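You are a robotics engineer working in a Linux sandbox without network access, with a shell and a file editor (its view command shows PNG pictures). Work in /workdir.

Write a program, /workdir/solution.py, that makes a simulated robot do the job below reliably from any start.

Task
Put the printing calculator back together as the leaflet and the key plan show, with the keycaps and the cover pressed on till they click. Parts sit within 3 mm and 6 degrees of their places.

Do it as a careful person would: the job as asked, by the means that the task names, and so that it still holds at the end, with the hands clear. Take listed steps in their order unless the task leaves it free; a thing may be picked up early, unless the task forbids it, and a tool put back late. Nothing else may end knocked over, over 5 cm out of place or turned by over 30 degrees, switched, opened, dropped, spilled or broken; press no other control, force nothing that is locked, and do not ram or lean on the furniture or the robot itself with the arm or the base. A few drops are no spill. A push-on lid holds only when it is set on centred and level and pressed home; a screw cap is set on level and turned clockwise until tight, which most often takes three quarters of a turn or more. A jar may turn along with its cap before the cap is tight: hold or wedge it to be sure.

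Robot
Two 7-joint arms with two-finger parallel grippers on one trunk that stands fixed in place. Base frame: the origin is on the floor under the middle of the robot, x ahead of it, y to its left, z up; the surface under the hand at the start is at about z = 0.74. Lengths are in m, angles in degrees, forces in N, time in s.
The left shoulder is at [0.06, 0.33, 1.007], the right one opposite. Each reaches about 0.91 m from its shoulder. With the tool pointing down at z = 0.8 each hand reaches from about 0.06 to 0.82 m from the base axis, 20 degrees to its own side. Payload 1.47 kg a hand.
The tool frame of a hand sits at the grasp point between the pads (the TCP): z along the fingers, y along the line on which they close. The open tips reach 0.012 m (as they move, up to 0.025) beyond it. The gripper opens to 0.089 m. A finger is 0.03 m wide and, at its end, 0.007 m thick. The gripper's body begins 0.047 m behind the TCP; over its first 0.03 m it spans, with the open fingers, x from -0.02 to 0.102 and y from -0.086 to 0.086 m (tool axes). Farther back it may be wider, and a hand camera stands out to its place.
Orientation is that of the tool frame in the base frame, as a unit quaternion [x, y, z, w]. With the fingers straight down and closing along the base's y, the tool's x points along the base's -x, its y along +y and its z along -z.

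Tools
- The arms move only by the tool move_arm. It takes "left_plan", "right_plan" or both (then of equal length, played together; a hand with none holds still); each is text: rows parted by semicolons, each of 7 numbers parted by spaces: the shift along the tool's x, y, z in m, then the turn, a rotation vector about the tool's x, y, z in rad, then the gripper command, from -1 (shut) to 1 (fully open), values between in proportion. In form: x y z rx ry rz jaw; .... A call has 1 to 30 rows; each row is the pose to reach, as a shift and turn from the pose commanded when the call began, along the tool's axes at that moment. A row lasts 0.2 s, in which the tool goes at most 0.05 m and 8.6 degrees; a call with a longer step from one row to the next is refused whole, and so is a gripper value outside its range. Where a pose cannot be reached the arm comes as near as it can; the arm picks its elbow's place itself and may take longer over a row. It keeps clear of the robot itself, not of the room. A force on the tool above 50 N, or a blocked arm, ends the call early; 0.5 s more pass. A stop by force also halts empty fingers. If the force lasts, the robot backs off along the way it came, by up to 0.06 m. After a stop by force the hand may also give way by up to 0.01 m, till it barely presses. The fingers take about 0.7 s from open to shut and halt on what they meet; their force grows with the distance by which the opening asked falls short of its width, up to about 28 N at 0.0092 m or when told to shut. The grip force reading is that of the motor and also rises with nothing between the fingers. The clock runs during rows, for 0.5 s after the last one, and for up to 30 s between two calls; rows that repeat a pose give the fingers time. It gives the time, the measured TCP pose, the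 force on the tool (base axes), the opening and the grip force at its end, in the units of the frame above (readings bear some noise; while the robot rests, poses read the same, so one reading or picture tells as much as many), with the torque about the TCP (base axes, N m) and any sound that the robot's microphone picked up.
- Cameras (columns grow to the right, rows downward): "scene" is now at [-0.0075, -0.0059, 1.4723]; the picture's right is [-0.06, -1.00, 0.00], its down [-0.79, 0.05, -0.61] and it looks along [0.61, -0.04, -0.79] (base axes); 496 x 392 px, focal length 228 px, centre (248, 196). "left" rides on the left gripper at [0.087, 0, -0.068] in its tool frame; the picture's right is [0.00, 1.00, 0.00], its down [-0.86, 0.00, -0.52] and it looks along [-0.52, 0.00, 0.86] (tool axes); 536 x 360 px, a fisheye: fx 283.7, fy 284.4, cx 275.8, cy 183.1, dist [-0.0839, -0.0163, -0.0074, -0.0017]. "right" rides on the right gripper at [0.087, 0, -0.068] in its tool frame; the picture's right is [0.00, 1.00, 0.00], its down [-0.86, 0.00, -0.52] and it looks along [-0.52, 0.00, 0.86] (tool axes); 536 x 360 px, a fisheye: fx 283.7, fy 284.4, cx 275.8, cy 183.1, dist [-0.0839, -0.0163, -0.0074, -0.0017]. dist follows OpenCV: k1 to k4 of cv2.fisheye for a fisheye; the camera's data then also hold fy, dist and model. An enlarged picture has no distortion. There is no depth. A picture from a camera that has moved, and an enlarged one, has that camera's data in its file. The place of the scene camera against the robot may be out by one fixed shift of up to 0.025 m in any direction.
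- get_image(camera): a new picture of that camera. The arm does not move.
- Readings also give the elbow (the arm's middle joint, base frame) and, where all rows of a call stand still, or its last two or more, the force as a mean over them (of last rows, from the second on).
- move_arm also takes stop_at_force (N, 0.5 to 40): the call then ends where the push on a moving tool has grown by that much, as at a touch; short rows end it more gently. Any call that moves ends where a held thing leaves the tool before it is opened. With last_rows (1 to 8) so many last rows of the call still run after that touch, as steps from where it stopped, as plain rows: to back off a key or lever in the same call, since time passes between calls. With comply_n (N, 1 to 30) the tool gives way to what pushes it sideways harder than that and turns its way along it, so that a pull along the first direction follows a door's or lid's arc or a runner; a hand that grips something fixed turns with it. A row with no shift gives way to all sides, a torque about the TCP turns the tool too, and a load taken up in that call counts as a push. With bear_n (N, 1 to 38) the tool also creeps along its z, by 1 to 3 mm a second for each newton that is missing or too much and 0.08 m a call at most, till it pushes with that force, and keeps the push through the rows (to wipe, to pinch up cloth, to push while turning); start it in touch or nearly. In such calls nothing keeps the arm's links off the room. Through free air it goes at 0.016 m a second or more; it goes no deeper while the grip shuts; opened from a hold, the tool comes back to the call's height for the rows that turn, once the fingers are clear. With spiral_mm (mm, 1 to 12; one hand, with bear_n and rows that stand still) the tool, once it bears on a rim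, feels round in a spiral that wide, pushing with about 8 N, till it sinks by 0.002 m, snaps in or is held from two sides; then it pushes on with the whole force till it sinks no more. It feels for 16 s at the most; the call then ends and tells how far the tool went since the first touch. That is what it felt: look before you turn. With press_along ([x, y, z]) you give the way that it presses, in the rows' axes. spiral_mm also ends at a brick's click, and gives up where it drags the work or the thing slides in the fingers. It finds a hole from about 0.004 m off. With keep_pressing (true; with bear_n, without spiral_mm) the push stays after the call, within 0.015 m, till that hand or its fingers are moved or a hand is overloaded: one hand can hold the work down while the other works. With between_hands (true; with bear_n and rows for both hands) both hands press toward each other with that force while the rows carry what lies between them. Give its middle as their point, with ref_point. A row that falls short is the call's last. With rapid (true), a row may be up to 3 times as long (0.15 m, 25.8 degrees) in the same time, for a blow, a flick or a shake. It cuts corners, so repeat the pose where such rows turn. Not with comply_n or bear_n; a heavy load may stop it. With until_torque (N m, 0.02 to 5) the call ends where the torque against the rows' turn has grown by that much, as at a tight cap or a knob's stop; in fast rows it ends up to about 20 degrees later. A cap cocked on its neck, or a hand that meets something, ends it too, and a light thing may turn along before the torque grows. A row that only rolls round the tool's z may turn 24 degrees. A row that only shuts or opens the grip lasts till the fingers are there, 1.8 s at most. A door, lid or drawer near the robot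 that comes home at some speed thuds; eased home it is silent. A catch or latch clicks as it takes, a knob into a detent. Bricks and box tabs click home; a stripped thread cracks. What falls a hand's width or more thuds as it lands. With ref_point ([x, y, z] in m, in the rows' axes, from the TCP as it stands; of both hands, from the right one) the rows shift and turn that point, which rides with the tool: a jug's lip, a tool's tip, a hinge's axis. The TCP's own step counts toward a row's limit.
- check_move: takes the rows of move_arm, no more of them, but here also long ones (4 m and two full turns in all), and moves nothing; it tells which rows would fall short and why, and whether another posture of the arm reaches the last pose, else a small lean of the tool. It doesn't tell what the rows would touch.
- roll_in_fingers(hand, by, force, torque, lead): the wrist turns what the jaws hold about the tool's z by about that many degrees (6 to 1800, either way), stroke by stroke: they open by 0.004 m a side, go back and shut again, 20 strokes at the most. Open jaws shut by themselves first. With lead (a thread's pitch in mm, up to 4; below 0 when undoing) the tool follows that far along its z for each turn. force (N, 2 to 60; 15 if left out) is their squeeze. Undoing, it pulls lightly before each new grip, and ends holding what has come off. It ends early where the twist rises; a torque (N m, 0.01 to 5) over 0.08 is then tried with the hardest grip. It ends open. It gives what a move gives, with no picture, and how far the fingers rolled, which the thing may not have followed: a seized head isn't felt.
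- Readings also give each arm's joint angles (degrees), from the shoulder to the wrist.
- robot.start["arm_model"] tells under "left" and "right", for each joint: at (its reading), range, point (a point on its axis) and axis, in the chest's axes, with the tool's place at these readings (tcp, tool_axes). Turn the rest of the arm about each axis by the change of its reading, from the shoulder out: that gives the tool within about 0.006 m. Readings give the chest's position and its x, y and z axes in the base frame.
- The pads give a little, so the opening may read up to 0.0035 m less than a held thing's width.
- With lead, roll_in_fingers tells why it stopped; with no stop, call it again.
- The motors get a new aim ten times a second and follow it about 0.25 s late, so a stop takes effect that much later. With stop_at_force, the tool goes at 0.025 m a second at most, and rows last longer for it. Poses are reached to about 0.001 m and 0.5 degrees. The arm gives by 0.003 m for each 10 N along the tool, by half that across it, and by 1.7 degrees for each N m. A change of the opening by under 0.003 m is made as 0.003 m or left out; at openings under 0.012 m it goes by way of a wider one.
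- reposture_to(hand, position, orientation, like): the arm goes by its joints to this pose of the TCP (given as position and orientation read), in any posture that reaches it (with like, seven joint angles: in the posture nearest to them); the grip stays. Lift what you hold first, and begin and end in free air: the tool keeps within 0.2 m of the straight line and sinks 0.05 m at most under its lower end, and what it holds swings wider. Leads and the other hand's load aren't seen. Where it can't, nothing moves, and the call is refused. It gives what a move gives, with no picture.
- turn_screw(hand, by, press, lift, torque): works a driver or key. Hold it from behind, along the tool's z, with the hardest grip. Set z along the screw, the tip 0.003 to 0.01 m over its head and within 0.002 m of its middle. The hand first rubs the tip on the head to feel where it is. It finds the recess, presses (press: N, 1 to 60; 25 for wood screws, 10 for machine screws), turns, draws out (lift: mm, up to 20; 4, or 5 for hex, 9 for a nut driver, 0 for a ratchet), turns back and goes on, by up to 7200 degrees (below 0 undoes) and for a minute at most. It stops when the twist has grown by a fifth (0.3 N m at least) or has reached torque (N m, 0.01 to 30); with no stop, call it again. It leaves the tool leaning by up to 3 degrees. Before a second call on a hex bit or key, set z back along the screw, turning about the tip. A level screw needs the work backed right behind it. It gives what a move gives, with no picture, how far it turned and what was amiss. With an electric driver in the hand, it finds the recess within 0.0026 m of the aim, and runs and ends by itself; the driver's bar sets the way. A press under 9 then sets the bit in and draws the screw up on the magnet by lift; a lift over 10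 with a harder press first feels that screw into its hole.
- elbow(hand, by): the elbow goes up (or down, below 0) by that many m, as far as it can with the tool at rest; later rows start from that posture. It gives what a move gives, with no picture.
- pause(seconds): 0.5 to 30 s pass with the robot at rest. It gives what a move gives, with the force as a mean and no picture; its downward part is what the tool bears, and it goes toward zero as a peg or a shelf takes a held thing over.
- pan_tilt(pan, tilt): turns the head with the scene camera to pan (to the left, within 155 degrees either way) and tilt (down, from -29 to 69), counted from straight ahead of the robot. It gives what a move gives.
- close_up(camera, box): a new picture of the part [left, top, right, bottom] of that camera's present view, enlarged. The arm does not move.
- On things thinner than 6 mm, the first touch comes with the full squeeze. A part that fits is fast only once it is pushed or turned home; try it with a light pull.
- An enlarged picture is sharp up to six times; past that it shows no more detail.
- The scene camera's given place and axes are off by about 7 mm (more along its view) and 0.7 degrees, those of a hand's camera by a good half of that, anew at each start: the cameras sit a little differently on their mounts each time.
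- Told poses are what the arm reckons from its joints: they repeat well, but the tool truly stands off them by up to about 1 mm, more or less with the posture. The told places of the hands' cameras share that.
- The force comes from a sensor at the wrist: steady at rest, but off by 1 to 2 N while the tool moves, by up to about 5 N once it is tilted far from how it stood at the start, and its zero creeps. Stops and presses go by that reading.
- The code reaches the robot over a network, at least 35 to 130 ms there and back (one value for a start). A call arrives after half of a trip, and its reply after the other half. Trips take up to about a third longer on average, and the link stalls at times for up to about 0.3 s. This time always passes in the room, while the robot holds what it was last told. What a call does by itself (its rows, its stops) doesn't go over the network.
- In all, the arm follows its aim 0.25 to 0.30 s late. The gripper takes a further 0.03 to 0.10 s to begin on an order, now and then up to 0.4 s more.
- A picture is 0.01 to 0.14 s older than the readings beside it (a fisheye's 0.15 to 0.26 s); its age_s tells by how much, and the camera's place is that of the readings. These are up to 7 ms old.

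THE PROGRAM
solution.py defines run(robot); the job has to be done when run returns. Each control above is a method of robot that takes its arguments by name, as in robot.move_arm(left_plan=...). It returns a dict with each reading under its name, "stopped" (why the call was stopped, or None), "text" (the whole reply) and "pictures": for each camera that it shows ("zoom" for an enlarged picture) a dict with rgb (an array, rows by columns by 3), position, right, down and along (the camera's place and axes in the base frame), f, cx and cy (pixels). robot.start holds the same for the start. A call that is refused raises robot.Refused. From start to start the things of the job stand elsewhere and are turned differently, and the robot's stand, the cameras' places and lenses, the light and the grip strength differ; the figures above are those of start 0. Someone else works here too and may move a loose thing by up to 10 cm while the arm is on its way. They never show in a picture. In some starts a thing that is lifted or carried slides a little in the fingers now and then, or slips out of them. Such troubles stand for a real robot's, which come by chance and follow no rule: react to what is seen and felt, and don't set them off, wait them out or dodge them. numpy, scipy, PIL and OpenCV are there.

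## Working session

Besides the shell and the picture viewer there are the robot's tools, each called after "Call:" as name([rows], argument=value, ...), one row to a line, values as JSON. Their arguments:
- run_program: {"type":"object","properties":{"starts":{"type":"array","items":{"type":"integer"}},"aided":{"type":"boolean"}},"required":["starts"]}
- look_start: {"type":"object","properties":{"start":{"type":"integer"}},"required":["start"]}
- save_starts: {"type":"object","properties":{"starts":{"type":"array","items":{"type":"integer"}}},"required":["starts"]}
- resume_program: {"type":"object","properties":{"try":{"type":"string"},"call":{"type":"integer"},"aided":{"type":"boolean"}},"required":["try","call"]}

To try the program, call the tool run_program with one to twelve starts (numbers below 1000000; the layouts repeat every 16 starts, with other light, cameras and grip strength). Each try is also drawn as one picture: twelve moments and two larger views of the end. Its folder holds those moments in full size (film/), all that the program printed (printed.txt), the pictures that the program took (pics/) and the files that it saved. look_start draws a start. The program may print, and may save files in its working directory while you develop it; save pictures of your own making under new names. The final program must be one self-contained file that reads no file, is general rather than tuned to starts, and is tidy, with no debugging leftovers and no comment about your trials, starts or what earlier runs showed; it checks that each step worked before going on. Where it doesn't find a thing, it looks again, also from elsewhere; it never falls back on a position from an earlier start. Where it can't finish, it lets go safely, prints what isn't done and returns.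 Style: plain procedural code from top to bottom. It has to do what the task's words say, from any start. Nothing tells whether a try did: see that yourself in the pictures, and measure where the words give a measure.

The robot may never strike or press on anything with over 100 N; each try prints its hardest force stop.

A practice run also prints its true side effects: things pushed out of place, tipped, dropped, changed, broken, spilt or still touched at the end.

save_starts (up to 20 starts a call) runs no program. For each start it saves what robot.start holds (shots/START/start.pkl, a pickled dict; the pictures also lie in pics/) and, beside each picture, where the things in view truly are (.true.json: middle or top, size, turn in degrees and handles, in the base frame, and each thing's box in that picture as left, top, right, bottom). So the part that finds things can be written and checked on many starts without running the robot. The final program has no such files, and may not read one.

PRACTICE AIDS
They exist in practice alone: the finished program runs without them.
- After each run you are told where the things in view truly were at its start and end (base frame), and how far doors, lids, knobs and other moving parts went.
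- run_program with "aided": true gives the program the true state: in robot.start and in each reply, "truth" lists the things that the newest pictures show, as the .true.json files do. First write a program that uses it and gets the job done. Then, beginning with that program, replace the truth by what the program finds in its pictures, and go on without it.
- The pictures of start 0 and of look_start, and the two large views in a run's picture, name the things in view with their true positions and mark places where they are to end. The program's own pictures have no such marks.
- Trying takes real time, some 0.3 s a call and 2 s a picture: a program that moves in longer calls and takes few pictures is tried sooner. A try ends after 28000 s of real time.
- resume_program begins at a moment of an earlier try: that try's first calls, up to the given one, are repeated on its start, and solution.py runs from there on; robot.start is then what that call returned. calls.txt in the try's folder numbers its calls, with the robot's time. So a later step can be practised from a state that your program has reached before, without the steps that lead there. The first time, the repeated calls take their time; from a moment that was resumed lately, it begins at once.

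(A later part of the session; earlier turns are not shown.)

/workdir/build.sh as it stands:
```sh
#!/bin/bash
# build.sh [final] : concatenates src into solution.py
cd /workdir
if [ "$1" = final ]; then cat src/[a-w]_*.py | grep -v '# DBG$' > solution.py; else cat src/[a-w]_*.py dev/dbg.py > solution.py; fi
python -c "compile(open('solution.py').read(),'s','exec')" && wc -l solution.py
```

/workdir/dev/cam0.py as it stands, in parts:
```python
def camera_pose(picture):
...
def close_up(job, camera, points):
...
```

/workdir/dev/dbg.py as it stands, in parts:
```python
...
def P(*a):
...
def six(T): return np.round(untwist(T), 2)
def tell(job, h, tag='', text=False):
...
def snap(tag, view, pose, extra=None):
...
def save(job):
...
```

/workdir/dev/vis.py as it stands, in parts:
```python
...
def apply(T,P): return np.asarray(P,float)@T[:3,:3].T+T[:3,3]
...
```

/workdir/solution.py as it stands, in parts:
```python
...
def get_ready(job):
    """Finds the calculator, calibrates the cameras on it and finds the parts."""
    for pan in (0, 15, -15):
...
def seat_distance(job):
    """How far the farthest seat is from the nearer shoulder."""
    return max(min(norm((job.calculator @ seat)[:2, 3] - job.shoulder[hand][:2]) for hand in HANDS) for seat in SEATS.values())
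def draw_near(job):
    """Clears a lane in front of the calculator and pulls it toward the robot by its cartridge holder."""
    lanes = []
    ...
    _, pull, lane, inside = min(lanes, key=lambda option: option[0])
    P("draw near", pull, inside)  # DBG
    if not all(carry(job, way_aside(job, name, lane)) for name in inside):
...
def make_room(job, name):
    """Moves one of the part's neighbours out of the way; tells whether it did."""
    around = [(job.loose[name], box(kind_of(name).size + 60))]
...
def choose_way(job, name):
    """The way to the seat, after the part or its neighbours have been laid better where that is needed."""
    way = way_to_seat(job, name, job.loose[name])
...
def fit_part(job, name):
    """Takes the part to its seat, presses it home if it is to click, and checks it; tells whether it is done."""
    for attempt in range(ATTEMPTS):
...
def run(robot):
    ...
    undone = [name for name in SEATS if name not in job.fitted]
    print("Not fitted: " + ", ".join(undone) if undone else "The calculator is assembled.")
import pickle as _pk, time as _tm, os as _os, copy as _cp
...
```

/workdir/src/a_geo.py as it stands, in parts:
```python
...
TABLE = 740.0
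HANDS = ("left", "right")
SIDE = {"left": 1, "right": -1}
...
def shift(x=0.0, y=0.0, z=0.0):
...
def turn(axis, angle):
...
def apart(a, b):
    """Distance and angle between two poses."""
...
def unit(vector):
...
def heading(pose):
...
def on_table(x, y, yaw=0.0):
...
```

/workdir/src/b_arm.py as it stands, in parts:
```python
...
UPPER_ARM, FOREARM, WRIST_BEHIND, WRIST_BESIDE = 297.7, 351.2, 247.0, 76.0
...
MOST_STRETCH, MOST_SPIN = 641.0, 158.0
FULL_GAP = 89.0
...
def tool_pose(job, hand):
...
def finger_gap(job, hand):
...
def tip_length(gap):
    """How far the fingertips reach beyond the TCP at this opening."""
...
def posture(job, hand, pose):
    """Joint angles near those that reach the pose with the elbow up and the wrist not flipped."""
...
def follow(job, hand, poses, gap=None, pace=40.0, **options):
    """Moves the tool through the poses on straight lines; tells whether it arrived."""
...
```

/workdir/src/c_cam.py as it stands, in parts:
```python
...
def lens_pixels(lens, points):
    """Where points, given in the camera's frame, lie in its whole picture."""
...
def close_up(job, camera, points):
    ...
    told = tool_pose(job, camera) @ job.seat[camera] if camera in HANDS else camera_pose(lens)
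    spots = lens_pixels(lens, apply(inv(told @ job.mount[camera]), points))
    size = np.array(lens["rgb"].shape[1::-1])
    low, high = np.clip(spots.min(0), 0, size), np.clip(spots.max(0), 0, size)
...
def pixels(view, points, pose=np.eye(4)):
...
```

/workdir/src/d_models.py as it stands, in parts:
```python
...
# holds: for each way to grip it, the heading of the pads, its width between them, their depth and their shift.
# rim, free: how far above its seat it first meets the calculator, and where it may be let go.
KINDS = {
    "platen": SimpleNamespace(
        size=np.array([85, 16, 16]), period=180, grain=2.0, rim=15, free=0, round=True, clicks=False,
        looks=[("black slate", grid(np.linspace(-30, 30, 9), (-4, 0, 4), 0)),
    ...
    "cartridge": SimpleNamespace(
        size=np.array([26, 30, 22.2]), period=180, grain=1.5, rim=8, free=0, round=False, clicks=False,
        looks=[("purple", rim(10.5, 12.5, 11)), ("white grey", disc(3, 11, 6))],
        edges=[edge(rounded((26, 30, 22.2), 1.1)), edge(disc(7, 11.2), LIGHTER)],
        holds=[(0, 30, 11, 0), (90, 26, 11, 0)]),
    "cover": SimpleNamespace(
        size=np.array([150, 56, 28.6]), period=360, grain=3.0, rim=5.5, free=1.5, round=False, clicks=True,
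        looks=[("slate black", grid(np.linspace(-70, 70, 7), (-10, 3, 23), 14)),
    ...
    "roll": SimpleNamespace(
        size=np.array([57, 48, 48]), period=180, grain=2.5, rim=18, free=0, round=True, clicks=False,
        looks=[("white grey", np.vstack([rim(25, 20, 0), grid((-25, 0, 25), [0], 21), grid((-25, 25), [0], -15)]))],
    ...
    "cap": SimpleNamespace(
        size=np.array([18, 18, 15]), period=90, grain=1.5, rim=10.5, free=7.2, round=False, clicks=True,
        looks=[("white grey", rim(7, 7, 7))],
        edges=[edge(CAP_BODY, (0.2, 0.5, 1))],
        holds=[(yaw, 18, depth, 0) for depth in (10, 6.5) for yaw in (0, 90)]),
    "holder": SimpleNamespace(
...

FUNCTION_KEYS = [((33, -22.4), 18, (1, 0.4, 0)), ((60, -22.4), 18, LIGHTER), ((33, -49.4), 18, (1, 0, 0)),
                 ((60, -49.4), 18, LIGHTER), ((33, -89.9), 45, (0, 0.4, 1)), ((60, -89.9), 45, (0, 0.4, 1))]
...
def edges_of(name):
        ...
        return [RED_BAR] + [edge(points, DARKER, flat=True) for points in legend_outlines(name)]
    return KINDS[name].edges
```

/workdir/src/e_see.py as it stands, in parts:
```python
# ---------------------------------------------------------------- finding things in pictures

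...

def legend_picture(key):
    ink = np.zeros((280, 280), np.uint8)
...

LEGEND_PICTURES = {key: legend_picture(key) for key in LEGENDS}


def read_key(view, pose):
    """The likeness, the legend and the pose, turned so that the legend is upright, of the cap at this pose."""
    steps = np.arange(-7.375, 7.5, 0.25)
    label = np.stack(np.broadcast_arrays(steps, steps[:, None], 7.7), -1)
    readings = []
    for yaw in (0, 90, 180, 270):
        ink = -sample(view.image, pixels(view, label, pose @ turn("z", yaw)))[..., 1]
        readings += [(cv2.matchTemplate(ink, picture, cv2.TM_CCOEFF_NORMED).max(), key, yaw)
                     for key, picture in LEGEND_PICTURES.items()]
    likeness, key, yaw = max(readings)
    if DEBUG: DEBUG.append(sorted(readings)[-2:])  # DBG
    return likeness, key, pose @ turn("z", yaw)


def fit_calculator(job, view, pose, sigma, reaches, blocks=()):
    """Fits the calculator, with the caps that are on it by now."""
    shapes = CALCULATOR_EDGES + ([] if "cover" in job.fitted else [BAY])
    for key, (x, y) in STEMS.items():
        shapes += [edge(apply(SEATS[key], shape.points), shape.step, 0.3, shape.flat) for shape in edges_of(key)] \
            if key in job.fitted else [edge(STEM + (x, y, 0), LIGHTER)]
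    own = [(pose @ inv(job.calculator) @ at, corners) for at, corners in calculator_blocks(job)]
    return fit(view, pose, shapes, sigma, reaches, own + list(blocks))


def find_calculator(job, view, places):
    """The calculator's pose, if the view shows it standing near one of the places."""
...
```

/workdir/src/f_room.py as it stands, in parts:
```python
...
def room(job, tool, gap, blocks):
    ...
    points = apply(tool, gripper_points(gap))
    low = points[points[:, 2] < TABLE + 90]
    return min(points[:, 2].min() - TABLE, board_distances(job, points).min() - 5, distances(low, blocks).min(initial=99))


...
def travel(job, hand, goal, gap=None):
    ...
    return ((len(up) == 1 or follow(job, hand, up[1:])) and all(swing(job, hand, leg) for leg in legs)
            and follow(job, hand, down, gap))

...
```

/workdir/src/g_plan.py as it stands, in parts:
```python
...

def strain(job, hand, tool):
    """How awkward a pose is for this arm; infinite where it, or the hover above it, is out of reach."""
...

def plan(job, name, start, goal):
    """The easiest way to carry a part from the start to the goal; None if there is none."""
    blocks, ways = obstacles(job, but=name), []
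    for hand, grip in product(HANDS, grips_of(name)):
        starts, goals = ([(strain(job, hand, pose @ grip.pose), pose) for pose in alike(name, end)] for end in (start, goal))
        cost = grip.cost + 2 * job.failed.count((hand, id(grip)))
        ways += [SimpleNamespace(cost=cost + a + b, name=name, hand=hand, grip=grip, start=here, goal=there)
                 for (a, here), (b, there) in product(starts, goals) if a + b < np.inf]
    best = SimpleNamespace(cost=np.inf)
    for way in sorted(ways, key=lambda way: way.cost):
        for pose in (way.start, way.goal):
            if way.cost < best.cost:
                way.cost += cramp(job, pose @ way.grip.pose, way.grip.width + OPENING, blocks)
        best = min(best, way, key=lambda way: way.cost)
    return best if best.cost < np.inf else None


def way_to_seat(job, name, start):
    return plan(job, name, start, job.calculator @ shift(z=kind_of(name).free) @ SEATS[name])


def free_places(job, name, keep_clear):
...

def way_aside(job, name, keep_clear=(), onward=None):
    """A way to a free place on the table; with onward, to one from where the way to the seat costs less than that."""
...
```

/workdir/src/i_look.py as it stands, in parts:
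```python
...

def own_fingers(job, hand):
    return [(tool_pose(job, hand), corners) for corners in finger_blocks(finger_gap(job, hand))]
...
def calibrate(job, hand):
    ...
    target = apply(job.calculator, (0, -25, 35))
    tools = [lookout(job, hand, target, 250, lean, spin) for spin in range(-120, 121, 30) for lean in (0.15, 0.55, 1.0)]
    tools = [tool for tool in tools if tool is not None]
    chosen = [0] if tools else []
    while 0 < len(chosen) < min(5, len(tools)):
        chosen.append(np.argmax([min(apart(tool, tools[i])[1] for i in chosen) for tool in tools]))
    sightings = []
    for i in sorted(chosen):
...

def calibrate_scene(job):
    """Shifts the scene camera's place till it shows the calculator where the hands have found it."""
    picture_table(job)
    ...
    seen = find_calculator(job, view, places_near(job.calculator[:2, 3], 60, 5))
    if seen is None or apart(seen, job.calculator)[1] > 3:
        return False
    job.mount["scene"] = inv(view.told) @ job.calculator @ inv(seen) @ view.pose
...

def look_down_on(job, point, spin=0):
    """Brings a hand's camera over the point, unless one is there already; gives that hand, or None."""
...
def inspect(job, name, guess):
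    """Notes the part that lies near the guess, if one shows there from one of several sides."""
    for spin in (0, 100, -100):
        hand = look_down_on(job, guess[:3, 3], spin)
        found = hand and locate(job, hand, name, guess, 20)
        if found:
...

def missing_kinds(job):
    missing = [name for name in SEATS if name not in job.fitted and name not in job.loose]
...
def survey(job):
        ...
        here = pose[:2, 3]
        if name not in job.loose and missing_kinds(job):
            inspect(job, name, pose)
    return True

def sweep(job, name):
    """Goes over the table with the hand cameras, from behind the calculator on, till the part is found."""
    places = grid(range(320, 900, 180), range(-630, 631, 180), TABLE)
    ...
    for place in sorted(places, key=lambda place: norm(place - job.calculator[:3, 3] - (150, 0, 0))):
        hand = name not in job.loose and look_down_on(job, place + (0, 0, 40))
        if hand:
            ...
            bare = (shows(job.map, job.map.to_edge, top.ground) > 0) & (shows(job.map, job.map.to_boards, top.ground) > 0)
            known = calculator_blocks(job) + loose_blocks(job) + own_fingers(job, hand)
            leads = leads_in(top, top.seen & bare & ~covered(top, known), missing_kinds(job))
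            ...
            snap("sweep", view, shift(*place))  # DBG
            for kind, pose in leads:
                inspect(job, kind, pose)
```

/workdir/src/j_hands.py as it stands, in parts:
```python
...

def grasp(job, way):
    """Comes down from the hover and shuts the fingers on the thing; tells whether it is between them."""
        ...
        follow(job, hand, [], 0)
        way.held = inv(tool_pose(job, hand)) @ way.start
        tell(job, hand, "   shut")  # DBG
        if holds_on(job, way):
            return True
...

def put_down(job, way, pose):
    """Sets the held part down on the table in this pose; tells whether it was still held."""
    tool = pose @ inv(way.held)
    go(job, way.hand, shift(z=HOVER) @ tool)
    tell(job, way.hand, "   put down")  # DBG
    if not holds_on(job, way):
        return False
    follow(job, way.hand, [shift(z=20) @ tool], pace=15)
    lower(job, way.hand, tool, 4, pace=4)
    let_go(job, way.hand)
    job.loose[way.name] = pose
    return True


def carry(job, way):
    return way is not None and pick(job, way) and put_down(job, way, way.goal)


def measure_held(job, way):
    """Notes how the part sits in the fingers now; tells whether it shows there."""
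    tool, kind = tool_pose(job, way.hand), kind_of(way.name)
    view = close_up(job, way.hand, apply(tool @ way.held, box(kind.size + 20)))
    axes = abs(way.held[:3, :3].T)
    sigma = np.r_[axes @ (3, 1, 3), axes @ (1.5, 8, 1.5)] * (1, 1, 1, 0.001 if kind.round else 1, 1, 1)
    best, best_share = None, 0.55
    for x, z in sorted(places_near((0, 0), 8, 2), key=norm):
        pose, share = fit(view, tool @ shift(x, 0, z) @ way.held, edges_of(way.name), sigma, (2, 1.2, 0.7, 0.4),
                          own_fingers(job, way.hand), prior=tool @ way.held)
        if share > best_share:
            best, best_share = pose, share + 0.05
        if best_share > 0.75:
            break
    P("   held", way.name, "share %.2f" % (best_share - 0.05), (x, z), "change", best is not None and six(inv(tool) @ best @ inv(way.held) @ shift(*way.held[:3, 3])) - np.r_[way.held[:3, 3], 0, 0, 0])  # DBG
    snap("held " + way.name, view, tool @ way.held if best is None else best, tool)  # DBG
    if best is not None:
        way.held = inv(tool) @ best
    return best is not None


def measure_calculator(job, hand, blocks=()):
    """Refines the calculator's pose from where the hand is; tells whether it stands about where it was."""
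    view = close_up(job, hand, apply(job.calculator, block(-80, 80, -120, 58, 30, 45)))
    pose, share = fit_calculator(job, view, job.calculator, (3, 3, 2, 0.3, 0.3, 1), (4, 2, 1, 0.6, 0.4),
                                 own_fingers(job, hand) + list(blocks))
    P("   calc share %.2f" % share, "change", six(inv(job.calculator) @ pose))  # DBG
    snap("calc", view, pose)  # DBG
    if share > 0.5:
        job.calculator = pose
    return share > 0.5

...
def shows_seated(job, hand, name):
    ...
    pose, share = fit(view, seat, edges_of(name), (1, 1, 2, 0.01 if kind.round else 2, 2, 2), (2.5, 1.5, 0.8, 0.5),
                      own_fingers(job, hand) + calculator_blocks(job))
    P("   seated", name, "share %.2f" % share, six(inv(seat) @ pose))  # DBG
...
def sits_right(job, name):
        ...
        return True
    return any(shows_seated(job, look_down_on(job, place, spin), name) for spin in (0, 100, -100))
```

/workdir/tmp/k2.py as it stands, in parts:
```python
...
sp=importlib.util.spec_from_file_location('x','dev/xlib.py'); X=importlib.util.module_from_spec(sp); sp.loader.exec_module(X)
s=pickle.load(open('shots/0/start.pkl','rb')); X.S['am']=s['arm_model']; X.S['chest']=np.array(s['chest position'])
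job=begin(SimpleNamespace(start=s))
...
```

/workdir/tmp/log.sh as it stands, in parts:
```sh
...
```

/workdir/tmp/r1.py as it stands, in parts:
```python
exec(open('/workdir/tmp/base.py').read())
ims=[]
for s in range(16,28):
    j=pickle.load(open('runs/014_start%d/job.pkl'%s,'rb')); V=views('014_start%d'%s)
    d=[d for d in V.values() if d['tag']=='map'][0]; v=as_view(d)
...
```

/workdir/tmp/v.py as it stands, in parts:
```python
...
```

```bash
cd /workdir; timeout 100 python tmp/v.py 3 480 014_start21:70,71,72,67,68,69; tmp/log.sh 014_start21 '===== 8 0' 10 200
```

```text
===== 8 0 406.9
 plan 8 left cost 3.1 [0. 0. 26.08 127.28 127.28 -0. ] [262. 69.] [571. 36.] [564.82 -69.94 787.11]
 located 8 score 1.01 share 1.00 likeness 1.17 [397.96 339.28 747.72 0.01 -0. -19.21] off [-0.03 -0.91 0.21] False #65
 down short -1.0 l t 423.2 err [-2.46 -0.27 -1. ] 0.45 F [-0.3, 0.1, -0.7] gap 0.0267 snap
 shut l t 424.4 err [-2.36 -0.27 -0.9 ] 0.45 F [0.0, -0.2, 0.0] gap 0.0181 snap
 lifted l t 426.1 err [-2.66 -0.87 -0.8 ] 0.45 F [-0.4, -0.2, -0.9] gap 0.0181 snap
 arrived l t 427.9 err [0. 0. 0.] 0.00 F [-0.3, -0.1, -0.8] gap 0.0 STOP thud
 put down l t 430.5 err [-0.2 -0.2 0. ] 0.20 F [-0.2, 0.3, -0.6] gap 0.0 thud
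 FAILED 8
===== 8 1 430.5
```

View /workdir/tmp/a.png

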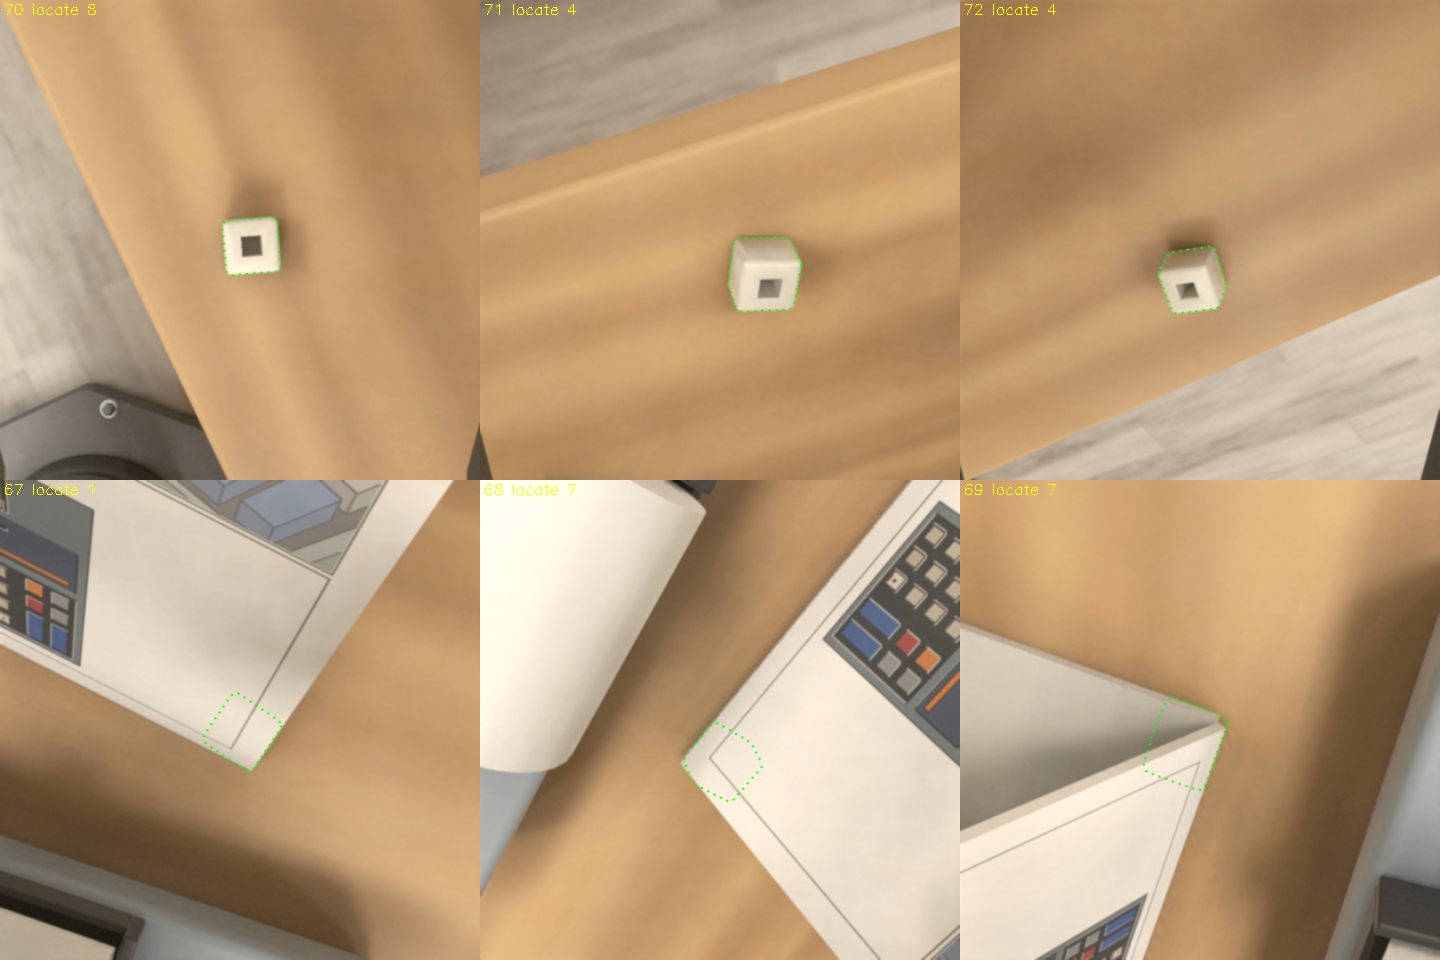

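```bash
cd /workdir
python - <<'E'
def sub(p, *pairs):
    s=open(p).read()
    for a,b in zip(pairs[::2],pairs[1::2]):
        assert s.count(a)==1,(p,a,s.count(a))
        s=s.replace(a,b)
    open(p,'w').write(s)
open('tmp/sub.py','w').write('''def sub(p, *pairs):
    p='/workdir/src/'+p if '/' not in p else p
    s=open(p).read()
    for a,b in zip(pairs[::2],pairs[1::2]):
        assert s.count(a)==1,(p,a,s.count(a))
        s=s.replace(a,b)
    open(p,'w').write(s)
def setdef(p, name, text):
    import re
    p='/workdir/src/'+p
    s=open(p).read()
    m=re.search(r'^(@cache\\n)?def %s\\(.*?(?=\\n\\n\\n|\\n*\\Z)'%name,s,re.S|re.M)
    assert m,(p,name)
    s=s[:m.start()]+text.strip('\\n')+s[m.end():]
    open(p,'w').write(s)
''')
exec(open('tmp/sub.py').read())
sub('d_models.py',
'''# rim, free: how far above its seat it first meets the calculator, and where it may be let go.
''','''# rim, free: how far above its seat it first meets the calculator, and where it may be let go.
# clear: the share of its outlines that shows when it is between the fingers.
''',
'rim=15, free=0, round=True, clicks=False,','rim=15, free=0, clear=0.64, round=True, clicks=False,',
'rim=8, free=0, round=False, clicks=False,','rim=8, free=0, clear=0.8, round=False, clicks=False,',
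'rim=5.5, free=1.5, round=False, clicks=True,','rim=5.5, free=1.5, clear=0.75, round=False, clicks=True,',
'rim=18, free=0, round=True, clicks=False,','rim=18, free=0, clear=0.72, round=True, clicks=False,',
'rim=10.5, free=7.2, round=False, clicks=True,','rim=10.5, free=7.2, clear=0.88, round=False, clicks=True,',
'''looks=[("purple", rim(10.5, 12.5, 11)), ("white grey", disc(3, 11, 6))],''','''looks=[("purple", rim(10.5, 12.5, 11))],''',
'edge(disc(7, 11.2), LIGHTER)]','edge(disc(7, 11.2), LIGHTER, behind=[box((24, 28, 20.4))])]',
'holds=[(0, 30, 11, 0), (90, 26, 11, 0)]),','holds=[(yaw, width, 11, along) for along in (0, -8, 8) for yaw, width in ((0, 30), (90, 26))]),',
'holds=[(yaw, 18, depth, 0) for depth in (10, 6.5) for yaw in (0, 90)]),','holds=[(yaw, 18, depth, along) for depth in (10, 6.5) for along in (0, -8, 8) for yaw in (0, 90)]),',
'''    return KINDS[name].edges
''','''    return [edge(KINDS[name].edges[0].points)] if name == "roll" else KINDS[name].edges


def size_in(name, pose):
    """The part's extent along the axes in which its pose is given."""
    return abs(pose[:3, :3]) @ kind_of(name).size


def tumbled(name, pose):
    return not kind_of(name).round and pose[2, 2] < 0.7


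def lying(name, place, yaw, fall=np.eye(4)):
    """The pose of the part on the table at this place, after it has fallen over so."""
    return on_table(*place[:2], yaw) @ shift(z=size_in(name, fall)[2] / 2) @ fall


''',
'''FUNCTION_KEYS = [''','''# The ways in which a cap or the cartridge may lie after a fall.
FALLS = [turn("x", 180), turn("x", 90), turn("x", -90), turn("y", 90), turn("y", -90)]

FUNCTION_KEYS = [''')

sub('c_cam.py','''    spots = lens_pixels(lens, apply(inv(told @ job.mount[camera]), points))
''','''    seen = apply(inv(told @ job.mount[camera]), points)
    seen[:, 2] = np.maximum(seen[:, 2], norm(seen[:, :2], axis=1) / 1.5)
    spots = lens_pixels(lens, seen)
''')

setdef('e_see.py','legend_picture','''
def face_picture(outlines):
    ink = np.zeros((280, 280), np.uint8)
    cv2.fillPoly(ink, [np.round(points[:, :2] * 20 + 139.5).astype(np.int32) for points in outlines], 255)
    return cv2.GaussianBlur(cv2.resize(ink, (56, 56), interpolation=cv2.INTER_AREA).astype(np.float32), (0, 0), 1)
''')
sub('e_see.py','''LEGEND_PICTURES = {key: legend_picture(key) for key in LEGENDS}
''','''FACES = {key: face_picture(legend_outlines(key) + [RED_BAR.points[[0, 2, 6, 4]]]) for key in LEGENDS}
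FACES["socket"] = face_picture([box(6.5)[[0, 2, 6, 4]]])


def facing(view, pose):
    """How squarely the view sees the top of the part in this pose: from 1 to -1, where it sees the underside."""
    return unit(view.pose[:3, 3] - pose[:3, 3]) @ pose[:3, 2]
''')
setdef('e_see.py','read_key','''
def read_key(view, pose):
    """The likeness, the legend (or "socket") and the full pose of the cap whose outline fits this pose."""
    if facing(view, pose) < 0:
        pose = pose @ turn("x", 180)
    steps = np.arange(-7.375, 7.5, 0.25)
    label = np.stack(np.broadcast_arrays(steps, steps[:, None], 7.7), -1)
    readings = []
    for yaw in (0, 90, 180, 270):
        ink = -sample(view.image, pixels(view, label, pose @ turn("z", yaw)))[..., 1]
        readings += [(cv2.matchTemplate(ink, picture, cv2.TM_CCOEFF_NORMED).max(), key, yaw) for key, picture in FACES.items()]
    likeness, key, yaw = max(readings)
    if DEBUG: DEBUG.append(sorted(readings)[-2:])  # DBG
    return likeness, key, pose @ turn("z", yaw) @ turn("x", 180 * (key == "socket"))
''')
setdef('e_see.py','fit_calculator','''
def fit_calculator(job, view, pose, sigma, reaches, blocks=()):
    """Fits the calculator, with the cover and the caps that are on it by now."""
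    shapes = CALCULATOR_EDGES + [edge(STEM + (x, y, 0), LIGHTER) for key, (x, y) in STEMS.items() if key not in job.fitted]
    shapes += [] if "cover" in job.fitted else [BAY]
    for name in job.fitted:
        marks = edges_of(name) if name in STEMS else edges_of(name)[1:] if name == "cover" else []
        shapes += [edge(apply(SEATS[name], shape.points), shape.step, 0.3, shape.flat) for shape in marks]
    own = [(pose @ inv(job.calculator) @ at, corners) for at, corners in calculator_blocks(job)]
    return fit(view, pose, shapes, sigma, reaches, own + list(blocks))
''')
E
cat > tmp/c1.py <<'E'
exec(open('/workdir/tmp/base.py').read())
import re
rng=np.random.default_rng(0)
order=list(SEATS); R={}
for s in (16,20,21,27,23):
    V=views('014_start%d'%s); job=pickle.load(open('runs/014_start%d/job.pkl'%s,'rb'))
    for n,d in V.items():
        if d['tag']=='calc' and V[n-1]['tag'].startswith('held'):
            h=V[n-1]; name=h['tag'].split()[1]; tool=h['extra']; job.fitted=order[:order.index(name)]; job.calculator=d['pose']
            if name in STEMS and n%3: continue
            w=abs((inv(tool)@h['pose'])[1,:3])@kind_of(name).size
            bl=[(tool,c) for c in finger_blocks(w)+GRIPPER_BODY[:1]]+[(h['pose'],box(kind_of(name).size))]
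            v=as_view(d)
            p,sh=fit_calculator(job,v,d['pose'],(3,3,2,.3,.3,1),(4,2,1,.6,.4),bl)
            job.calculator=d['pose']@shift(*rng.uniform(-40,40,2))@turn('z',rng.uniform(-5,5))
            _,sf=fit_calculator(job,v,job.calculator,(3,3,2,.3,.3,1),(4,2,1,.6,.4),bl)
            R.setdefault(name if name not in STEMS else 'cap',[]).append((sh,sf,norm((inv(d['pose'])@p@SEATS[name]-SEATS[name])[:3,3])))
            if sh<0.6: print(s,n,name,round(sh,2),v.f)
for k,v in R.items():
    v=np.array(v); print(k,len(v),'true',np.percentile(v[:,0],(0,25,50,100)),'false',np.percentile(v[:,1],(50,90,100)),'moved',np.percentile(v[:,2],(50,100)))
E
timeout 500 python tmp/c1.py
```

```text
16 41 roll 0.56 512.4
27 53 roll 0.48 486.0
27 63 roll 0.53 482.7
27 65 roll 0.54 432.2
23 36 cover 0.58 125.0
platen 13 true [0.67 0.71 0.77 0.82] false [0.2  0.24 0.44] moved [0.08 0.12]
cartridge 10 true [0.72 0.75 0.78 0.84] false [0.21 0.26 0.46] moved [0.06 0.08]
cover 10 true [0.58 0.66 0.69 0.78] false [0.26 0.29 0.29] moved [0.06 0.25]
roll 13 true [0.48 0.56 0.63 0.87] false [0.19 0.2  0.22] moved [0.17 0.9 ]
cap 17 true [0.78 0.8  0.86 0.95] false [0.18 0.21 0.5 ] moved [0.17 0.4 ]
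```

```bash
cd /workdir; python - <<'E'
exec(open('tmp/sub.py').read())
sub('f_room.py','and follow(job, hand, down, gap))','and follow(job, hand, down, gap, pace=30))')
# ---- planner
sub('g_plan.py','''def strain(job, hand, tool):''','''@cache
def corner_grips(name):
    """Grips across a corner of the part, by which it can be turned from one face onto the next."""
    grips = []
    for yaw, over, flip, pitch in product(range(0, 360, 90), (0, 180), (0, 180), (35, 55)):
        axes = turn("z", yaw) @ turn("x", over)
        size = size_in(name, inv(axes))
        tool = turn("y", 180 + pitch) @ turn("z", flip)
        x, _, z = 4.2 - size / 2 - apply(tool, grid((-13, 13), [0], tip_length(size[1]) - 3)).min(0)
        grips.append(SimpleNamespace(pose=axes @ shift(x, 0, z) @ tool, width=size[1], cost=0))
    return grips


def strain(job, hand, tool):''',
'''    for hand, grip in product(HANDS, grips_of(name)):
''','''    grips = corner_grips(name) if tumbled(name, start) or tumbled(name, goal) else grips_of(name)
    for hand, grip in product(HANDS, grips):
''')
setdef('g_plan.py','plan','''
def plan(job, name, start, goal):
    """The easiest way to carry a part from the start to the goal; None if there is none."""
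    grips = corner_grips(name) if tumbled(name, start) or tumbled(name, goal) else grips_of(name)
    poses = [np.array(alike(name, end)) for end in (start, goal)]
    tools = [np.array([options @ grip.pose for grip in grips]) for options in poses]
    costs = np.array([strain(job, hand, tools[0])[:, :, None] + strain(job, hand, tools[1])[:, None] for hand in HANDS])
    costs += [[[[grip.cost + 2 * job.failed.count((hand, id(grip)))]] for grip in grips] for hand in HANDS]
    blocks = obstacles(job, but=name)
    tightness = cache(lambda end, g, i: cramp(job, tools[end][g, i], grips[g].width + OPENING, blocks))
    best, best_cost = None, np.inf
    for h, g, i, j in zip(*np.unravel_index(costs.argsort(None), costs.shape)):
        cost = costs[h, g, i, j]
        for end, option in enumerate((i, j)):
            if cost < best_cost:
                cost += tightness(end, g, option)
        if cost < best_cost:
            best_cost = cost
            best = SimpleNamespace(cost=cost, name=name, hand=HANDS[h], grip=grips[g], start=poses[0][i], goal=poses[1][j])
    return best
''')
setdef('g_plan.py','strain','''
def strain(job, hand, tools):
    """How awkward each pose is for this arm; infinite where it, or the hover above it, is out of reach."""
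    stretch, spin = wrist(job, hand, tools)
    lean = np.degrees(np.arccos(np.clip(-tools[..., 2, 2], -1, 1)))
    across = np.maximum(-SIDE[hand] * tools[..., 1, 3], 0)
    cost = (lean / 10 + 4 * np.maximum(-tools[..., 2, 0], 0) + (spin / 130) ** 2 + np.maximum(stretch - 610, 0) / 30
            + (across / 150) ** 2)
    return np.where(reaches(job, hand, tools) & reaches(job, hand, shift(z=HOVER) @ tools) & (lean < 68), cost, np.inf)
''')
setdef('b_arm.py','wrist','''
def wrist(job, hand, poses):
    """Distance from shoulder to wrist, and angle of the last joint, for each tool pose."""
    out = poses[..., :3, 3] - WRIST_BEHIND * poses[..., :3, 2] - job.shoulder[hand]
    x, y, z = np.einsum("...i,...ij->j...", out, poses[..., :3, :3])
    return np.hypot(np.hypot(x, y) - WRIST_BESIDE, z), np.degrees(np.arctan2(y, x))
''')
setdef('b_arm.py','reaches','''
def reaches(job, hand, poses):
    stretch, spin = wrist(job, hand, poses)
    return (200 < stretch) & (stretch < MOST_STRETCH) & (abs(spin) < MOST_SPIN)
''')
setdef('g_plan.py','way_aside','''
def cost_of(way):
    return way.cost if way else np.inf


def way_aside(job, name, keep_clear=(), falls=(np.eye(4),), onward=lambda pose: 0):
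    """The easiest way to a free place on the table, counting what onward gives as the cost of going on from there."""
    best, best_cost = None, np.inf
    turns = range(0, 360 if name in STEMS else kind_of(name).period, 45)
    for (rank, place), fall, yaw in product(enumerate(free_places(job, name, list(keep_clear))), falls, turns):
        goal = lying(name, place, heading(job.loose[name]) + yaw, fall)
        way = plan(job, name, job.loose[name], goal)
        cost = cost_of(way) + rank / 2
        if cost < best_cost:
            cost += onward(goal)
        if cost < best_cost:
            best, best_cost = way, cost
    return best


def way_upright(job, name):
    """A way to lay a fallen part upright, or else onto a side from which it can be."""
    def onward(pose):
        return min(cost_of(plan(job, name, pose, lying(name, pose[:3, 3], yaw))) for yaw in range(0, 360, 45))

    return way_aside(job, name) or way_aside(job, name, falls=FALLS[1:], onward=onward)
''')
sub('f_room.py','''    low = points[points[:, 2] < TABLE + 90]
''','''    low = points[points[:, 2] < TABLE + 90]
    blocks = [(pose, corners) for pose, corners in blocks if norm(apply(pose, corners.mean(0)) - tool[:3, 3]) < 320]
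''') if 0 else None

# ---- looking
setdef('i_look.py','locate','''
def fit_loose(view, name, guess, spotted, blocks):
    """The pose of a loose part and the share of its outlines that shows: flat, propped on something, or fallen over."""
    kind = kind_of(name)
    upright = [spotted, spotted @ turn("z", 90)]
    fallen = [lying(name, pose[:3, 3], heading(pose), fall) for pose in upright for fall in FALLS * (kind.size.max() < 40)]
    options = [(guess, False, 0.03)] + [(pose, False, 0) for pose in upright] + [(pose, False, -0.05) for pose in fallen]
    options += [(pose, True, -0.08) for pose in [guess] + upright]
    best, best_share, best_score = guess, 0, 0
    for start, propped, bonus in options:
        if best_score < 1 + bonus:
            height, tilt = (8, 12) if propped else (0.7, 0.3)
            up = abs(start[2, :3]).round()
            sigma = np.r_[np.where(up, height, 8), np.where(up, 10, tilt) * (0.001 if kind.round else 1, 1, 1)]
            pose, share = fit(view, start, kind.edges, sigma, (3 * kind.grain, 1.5 * kind.grain, 1.5, 0.8, 0.5), blocks)
            score = share + bonus - 0.1 * (name == "cartridge" and facing(view, pose) < 0.2)
            if score > best_score:
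                best, best_share, best_score = pose, share, score
    return best, best_share


def locate(job, hand, name, guess, within):
    """Looks for a loose part of this kind near the guess; gives its own name and its pose, or None."""
    kind = kind_of(name)
    span = norm(kind.size[:2]) / 2 + within + 25
    view = close_up(job, hand, block(-span, span, -span, span, 0, 0) + guess[:3, 3])
    view.colours = colour_maps(view.image)
    found = spot(view, name, places_near(guess[:2, 3], within, kind.grain))
    if not found or found[0][0] < 0.25:
        P("   not spotted", name, found)  # DBG
        snap("unspotted " + name, view, guess)  # DBG
        return None
    pose, share = fit_loose(view, name, guess, found[0][1], own_gripper(job, hand) + obstacles(job))
    P("   located", name, "score %.2f share %.2f" % (found[0][0], share), six(pose), "off", (pose - guess)[:3, 3], "up", pose[2, :3])  # DBG
    snap("locate " + name, view, pose, guess)  # DBG
    if kind is KINDS["cap"]:
        likeness, key, read = read_key(view, pose)
        P("   read", key, "%.2f facing %.2f" % (likeness, facing(view, read)))  # DBG
        distance, angle = apart(pose, guess)
        if likeness + 0.2 * (key == name) > 0.85:
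            name, pose = (key if key in STEMS else name if name in STEMS else missing(job)[-1]), read
        elif name not in STEMS or distance > 6 or angle > 15:
            return None
    return (name, pose) if share > 0.6 and name not in job.fitted else None
''')
setdef('i_look.py','own_fingers','''
def own_gripper(job, hand):
    return [(tool_pose(job, hand), corners) for corners in finger_blocks(finger_gap(job, hand)) + GRIPPER_BODY[:1]]
''')
setdef('i_look.py','missing_kinds','''
def missing(job):
    return [name for name in SEATS if name not in job.fitted and name not in job.loose]


def missing_kinds(job):
    kinds = ["cap" if name in STEMS else name for name in missing(job)]
    return [kind for kind in ("cover", "roll", "cartridge", "platen", "cap") if kind in kinds]
''')
setdef('i_look.py','look_down_on','''
def look_down_on(job, point, side=SIDES[0]):
    """Brings a hand's camera over the point, unless one is there already; gives that hand, or None."""
    hands = sorted(HANDS, key=lambda hand: norm((point - job.shoulder[hand])[:2]))
    for hand in hands if side == SIDES[0] else ():
        camera = job.aim[hand] @ job.seat[hand]
        aside = apply(inv(camera), point)
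        if norm((camera[:3, 3] - point)[:2]) < 90 and 170 < aside[2] < 260 and norm(aside[:2]) < 80:
            return hand
    for lean, hand in product(sorted((0, 0.25, 0.55, 0.8, 1.1), key=lambda lean: abs(lean - side[0])), hands):
        tool = lookout(job, hand, point, 215, lean, side[1])
        if tool is not None and go(job, hand, tool, FULL_GAP):
            return hand
    return None
''')
sub('i_look.py',
'''def own_gripper(job, hand):''','''# The sides from which a hand looks at a place: its lean away from the shoulder and the angle of its last joint.
SIDES = ((0.6, 0), (0.3, 100), (0.3, -100), (0, 0))


def own_gripper(job, hand):''',
'''    for spin in (0, 100, -100):
        hand = look_down_on(job, guess[:3, 3], spin)
''','''    for side in SIDES:
        hand = look_down_on(job, guess[:3, 3], side)
''',
'''    tools = [lookout(job, hand, target, 250, lean, spin) for spin in range(-120, 121, 30) for lean in (0.15, 0.55, 1.0)]
    tools = [tool for tool in tools if tool is not None]
    chosen = [0] if tools else []
    while 0 < len(chosen) < min(5, len(tools)):
        chosen.append(np.argmax([min(apart(tool, tools[i])[1] for i in chosen) for tool in tools]))
''','''    tools = [lookout(job, hand, target, distance, lean, spin)
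             for spin, distance, lean in product(range(-120, 121, 30), (205, 330), (0.15, 0.55, 1.0))]
    tools = [tool for tool in tools if tool is not None]
    chosen = [0] if tools else []
    while 0 < len(chosen) < min(6, len(tools)):
        chosen.append(np.argmax([min(np.dot(apart(tool, tools[i]), (0.4, 1)) for i in chosen) for tool in tools]))
''',
'''def calibrate_scene(job):
    """Shifts the scene camera's place till it shows the calculator where the hands have found it."""''','''def calibrate_scene(job, before):
    """Shifts the scene camera's place till it shows the calculator where the hands have found it.

    It must still stand where that camera showed it before.
    """''',
'''    if seen is None or apart(seen, job.calculator)[1] > 3:
''','''    P("scene sees", seen is not None and (six(seen), six(before)))  # DBG
    if seen is None or apart(seen, job.calculator)[1] > 3 or norm((seen - before)[:2, 3]) > 15:
''',
'''def sweep(job, name):
    """Goes over the table with the hand cameras, from behind the calculator on, till the part is found."""''','''def sweep(job):
    """Goes over the table with the hand cameras, from behind the calculator on, till no part is missing."""''',
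'hand = name not in job.loose and look_down_on(job, place + (0, 0, 40))','hand = missing(job) and look_down_on(job, place + (0, 0, 40))',
'loose_blocks(job) + own_fingers(job, hand)','loose_blocks(job) + own_gripper(job, hand)',
'''            for kind, pose in leads:
                inspect(job, kind, pose)''','''            for kind, pose in leads:
                if kind in missing_kinds(job):
                    inspect(job, kind, pose)''',
'''        if name not in job.loose and missing_kinds(job):
''','''        if name in missing(job) + missing_kinds(job):
''')

# ---- hands
sub('j_hands.py',
'''        way.held = inv(tool_pose(job, hand)) @ way.start
''','''        way.held = inv(tool_pose(job, hand)) @ way.start
        way.held[1, 3] = 0
''',
'''def grasp(job, way):''','''def let_go_here(job, hand):
    """Lowers what the hand holds till it touches something, and lets go."""
    lower(job, hand, shift(z=TABLE - job.aim[hand][2, 3]) @ job.aim[hand], 4, pace=5)
    let_go(job, hand)


def grasp(job, way):''',
'''own_fingers(job, hand) + list(blocks))''','''own_gripper(job, hand) + list(blocks))''',
'''    if share > 0.5:
        job.calculator = pose
    return share > 0.5''','''    if share > 0.45:
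        job.calculator = pose
    return share > 0.45''',
'own_fingers(job, hand) + calculator_blocks(job))','own_gripper(job, hand) + calculator_blocks(job))',
'look_down_on(job, place, spin), name) for spin in (0, 100, -100))','look_down_on(job, place, side), name) for side in SIDES)',
'apply(job.calculator, block(-80, 80, -120, 58, 30, 45))','apply(job.calculator, block(-80, 80, -120, 58, 30, 45))')
setdef('j_hands.py','put_down','''
def put_down(job, way, pose):
    """Sets the held part down on the table in this pose; tells whether it got there."""
    tool = pose @ inv(way.held)
    arrived = any(holds_on(job, way) and go(job, way.hand, shift(z=HOVER) @ tool) for _ in range(2))
    tell(job, way.hand, "   put down", not arrived)  # DBG
    if not holds_on(job, way):
        return False
    if not arrived:
        let_go_here(job, way.hand)
        return False
    follow(job, way.hand, [shift(z=20) @ tool], pace=15)
    lower(job, way.hand, tool, 4, pace=4)
    tell(job, way.hand, "   set down")  # DBG
    let_go(job, way.hand)
    job.loose[way.name] = lying(way.name, pose[:3, 3], heading(pose)) if kind_of(way.name).round else pose
    return True
''')
setdef('j_hands.py','measure_held','''
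def measure_held(job, way):
    """Notes how the part sits in the fingers now; tells whether it shows there."""
    tool, kind = tool_pose(job, way.hand), kind_of(way.name)
    view = close_up(job, way.hand, apply(tool @ way.held, box(kind.size + 20)))
    axes = abs(way.held[:3, :3].T)
    sigma = np.r_[axes @ (3, 1.5, 3), axes @ (1.5, 8, 1.5)] * (1, 1, 1, 0.001 if kind.round else 1, 1, 1)
    reaches = (1.4 * kind.grain, 0.8 * kind.grain, 0.7, 0.4)
    best, best_share = None, kind.clear - 0.1
    for x, z in sorted(places_near((0, 0), 9, 3), key=norm):
        start = tool @ shift(x, 0, z) @ way.held
        pose, share = fit(view, start, edges_of(way.name), sigma, reaches, own_gripper(job, way.hand))
        if share > best_share:
            best, best_share = pose, share + 0.03
        if share > kind.clear:
            break
    P("   held", way.name, "share %.2f" % (best_share - 0.03), (x, z), "change", best is not None and six(inv(tool) @ best @ inv(way.held) @ shift(*way.held[:3, 3])) - np.r_[way.held[:3, 3], 0, 0, 0])  # DBG
    snap("held " + way.name, view, tool @ way.held if best is None else best, tool)  # DBG
    if best is not None:
        way.held = inv(tool) @ best
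    return best is not None
''')
setdef('j_hands.py','press','''
def clicked(job):
    return "snap" in job.heard or "click" in job.heard


def press(job, name):
    """Presses on the part with the shut fingertips till it clicks; tells whether it did."""
    kind, blocks = kind_of(name), obstacles(job)
    spots = [SEATS[name] @ shift(z=kind.size[2] / 2) @ tool_on(yaw, pitch, 0, 0)
             for yaw in range(0, 360, 90) for pitch in PITCHES[:9]]
    costs = [[strain(job, hand, tool) + cramp(job, tool, 0, blocks) + sum(apart(tool, job.aim[hand])) / 60
              for tool in job.calculator @ spots] for hand in HANDS]
    h, i = np.unravel_index(np.argmin(costs), np.shape(costs))
    hand, above = HANDS[h], job.calculator @ shift(z=kind.free + 9) @ spots[i]
    distance, angle = apart(above, job.aim[hand])
    arrived = costs[h][i] < np.inf and (follow(job, hand, [], 0) and follow(job, hand, [above], pace=15)
                                        if angle < 15 and distance < 40 else go(job, hand, above, 0))
    if not (arrived and measure_calculator(job, hand, [(job.calculator @ shift(z=kind.free) @ SEATS[name], box(kind.size))])):
        return False
    tool = job.calculator @ spots[i]
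    follow(job, hand, [shift(z=kind.free + 6) @ tool], pace=10)
    for force in (20, 30, 40):
        lower(job, hand, shift(z=-20) @ tool, force)
        tell(job, hand, "   press %d at %.1f" % (force, (tool_pose(job, hand) - tool)[2, 3]))  # DBG
        follow(job, hand, [shift(z=4) @ tool], pace=10)
        if clicked(job):
            break
    follow(job, hand, [shift(z=HOVER) @ tool], pace=20)
    follow(job, hand, [], 40)
    return clicked(job)
''')
E
cat > src/k_run.py <<'E'
# ---------------------------------------------------------------- the job

ATTEMPTS = 10
FARTHEST_SEAT, HANDY_SEAT = 800, 700


def begin(robot):
    job = SimpleNamespace(robot=robot, reading=robot.start, heard="", gap={}, aim={}, shoulder={}, seat={},
                          mount={camera: np.eye(4) for camera in HANDS + ("scene",)}, lens=dict(robot.start["pictures"]),
                          map=None, calculator=np.eye(4), rest=None, loose={}, fitted=[], failed=[], silent=[])
    for hand in HANDS:
        job.gap[hand] = FULL_GAP
        job.aim[hand] = tool_pose(job, hand)
        job.seat[hand] = inv(job.aim[hand]) @ camera_pose(job.lens[hand])
        job.shoulder[hand] = (np.array(robot.start["chest position"]) + robot.start["arm_model"][hand]["point"][0]) * 1000
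    return job


def get_ready(job):
    """Finds the calculator, calibrates the cameras on it and finds the parts."""
    for pan in (0, 0, 15, -15):
        if map_table(job, picture_table(job, pan)):
            before = job.calculator
            if all(calibrate(job, hand) for hand in HANDS) and calibrate_scene(job, before) and survey(job):
                sweep(job)
                return True
    return False


def seat_distance(job):
    """How far the farthest seat is from the nearer shoulder."""
    return max(min(norm((job.calculator @ seat)[:2, 3] - job.shoulder[hand][:2]) for hand in HANDS) for seat in SEATS.values())


def near(job, blocks, distance):
    """The loose parts within this distance of the blocks, the nearest first."""
    gaps = {name: distances(apply(pose, lattice(box(kind_of(name).size), 10)), blocks).min() for name, pose in job.loose.items()}
    return sorted((name for name in gaps if gaps[name] < distance), key=gaps.get)


def make_room(job, name):
    """Moves one of the part's neighbours out of the way; tells whether it did."""
    size = kind_of(name).size
    for other in near(job, [(job.loose[name], box(size))], 55):
        way = other != name and way_aside(job, other, [(job.loose[name], box(size + 100))])
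        if way:
            return carry(job, way)
    return False


def lay_aside(job, name, keep_clear=()):
    """Takes a part to a free place, or a neighbour if that is in the way; tells whether the part has gone there."""
    way = way_aside(job, name, keep_clear) if name in job.loose else None
    if name in job.loose and not way:
        make_room(job, name)
    return carry(job, way)


def draw_near(job):
    """Clears a lane in front of the calculator and pulls it toward the robot by its cartridge holder."""
    lanes = []
    for angle in (0, 20, -20, 40, -40):
        pull = apply(turn("z", angle), (HANDY_SEAT - seat_distance(job), 0, 0))
        lane = [(shift(*pull * part) @ job.calculator, CASE) for part in np.linspace(0.2, 1, 5)]
        if all(distances(apply(pose, lattice(corners, 10)), lane).min() > 10 for pose, corners in rest_blocks(job)):
            lanes.append((len(near(job, lane, 22)) + abs(angle) / 10, pull, lane))
    if not lanes:
        return
    _, pull, lane = min(lanes, key=lambda option: option[0])
    P("draw near", pull, near(job, lane, 22))  # DBG
    if not all(lay_aside(job, name, lane) for name in near(job, lane, 22)):
        return
    way = plan(job, "holder", job.calculator @ HOLDER, shift(*pull) @ job.calculator @ HOLDER)
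    if not (way and go(job, way.hand, shift(z=HOVER) @ way.start @ way.grip.pose, way.grip.width + OPENING)
            and measure_calculator(job, way.hand)):
        return
    way.start = job.calculator @ HOLDER
    if grasp(job, way):
        follow(job, way.hand, [shift(*pull) @ job.aim[way.hand]], pace=5, stop_at_force=20)
        tell(job, way.hand, "   pulled")  # DBG
        follow(job, way.hand, [tool_pose(job, way.hand)])
        let_go(job, way.hand)


def hemmed_in(job, name):
    """Whether the parts that go on the calculator before this one would keep the fingers from it."""
    later = SimpleNamespace(**{**vars(job), "fitted": list(SEATS)[:list(SEATS).index(name)], "loose": {}})
    return cost_of(plan(later, name, job.loose[name], job.loose[name])) > cost_of(
        plan(SimpleNamespace(**{**vars(later), "fitted": []}), name, job.loose[name], job.loose[name])) + 3


def prepare(job):
    """Brings the calculator within reach, and takes away the parts that lie too close to it."""
    for _ in range(ATTEMPTS):
        if seat_distance(job) > FARTHEST_SEAT:
            draw_near(job)
        elif all(lay_aside(job, name) for name in [name for name in job.loose if hemmed_in(job, name)]):
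            return
        survey(job)


def choose_way(job, name):
    """The way to the seat, after the part or its neighbours have been laid better where that is needed."""
    for _ in range(4):
        pose = job.loose[name]
        direct = None if tumbled(name, pose) else way_to_seat(job, name, pose)
        if cost_of(direct) < 7:
            return direct

        def onward(place):
            cost = cost_of(way_to_seat(job, name, place))
            return cost if cost < cost_of(direct) - 3 else np.inf

        aside = way_upright(job, name) if tumbled(name, pose) else way_aside(job, name, onward=onward)
        P("   direct", cost_of(direct), "aside", cost_of(aside), "tumbled", tumbled(name, pose))  # DBG
        if direct and not aside:
            return direct
        if not (carry(job, aside) if aside else make_room(job, name)):
            return None
    return None


def press_home(job, name):
    """Presses the part till it clicks, if it is one that does; tells whether it sits right."""
    if kind_of(name).clicks and not press(job, name) and not (survey(job) and press(job, name)):
        job.silent.append(name)
    return sits_right(job, name) or kind_of(name).clicks and clicked(job)


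def fit_part(job, name):
    """Takes the part to its seat, presses it home if it is to click, and checks it; tells whether it is done."""
    for attempt in range(ATTEMPTS):
        P("=====", name, attempt, job.reading["time"])  # DBG
        if (attempt or name not in job.loose) and not survey(job):
            continue
        if name not in job.loose:
            sweep(job)
        if name not in job.loose:
            return False
        way = choose_way(job, name)
        if not way:
            continue
        if pick(job, way):
            if not put_on(job, way):
                put_down(job, way, way.start)
            elif press_home(job, name):
                return True
        P("   FAILED", name)  # DBG
        job.failed.append((way.hand, id(way.grip)))
    return False


def assemble(job):
    """Fits the parts in their order, and looks at the end whether those in sight are all still in their seats."""
    for _ in range(2):
        for name in SEATS:
            if name not in job.fitted:
                if not fit_part(job, name):
                    return
                job.fitted.append(name)
        P("===== final check", job.reading["time"])  # DBG
        job.fitted = [name for name in SEATS if name in ("platen", "cartridge") or sits_right(job, name)]
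        if len(job.fitted) == len(SEATS):
            return


def run(robot):
    job = begin(robot)
    try:
        if get_ready(job):
            P("loose", {n: p[:3, 3].round().tolist() + [round(heading(p))] for n, p in job.loose.items()})  # DBG
            save(job)  # DBG
            prepare(job)
            assemble(job)
    except robot.Refused as refusal:
        print("The robot refused a move:", refusal)
    for hand in HANDS:
        if job.gap[hand] == 0 and finger_gap(job, hand) > 5:
            let_go_here(job, hand)
        park(job, hand)
    undone = [name for name in SEATS if name not in job.fitted]
    print("Not fitted: " + ", ".join(undone) if undone else "All parts are in their seats.")
    if job.silent:
        print("No click heard from: " + ", ".join(job.silent))
E
./build.sh; grep -n own_fingers src/*.py
```

```text
1565 solution.py
```

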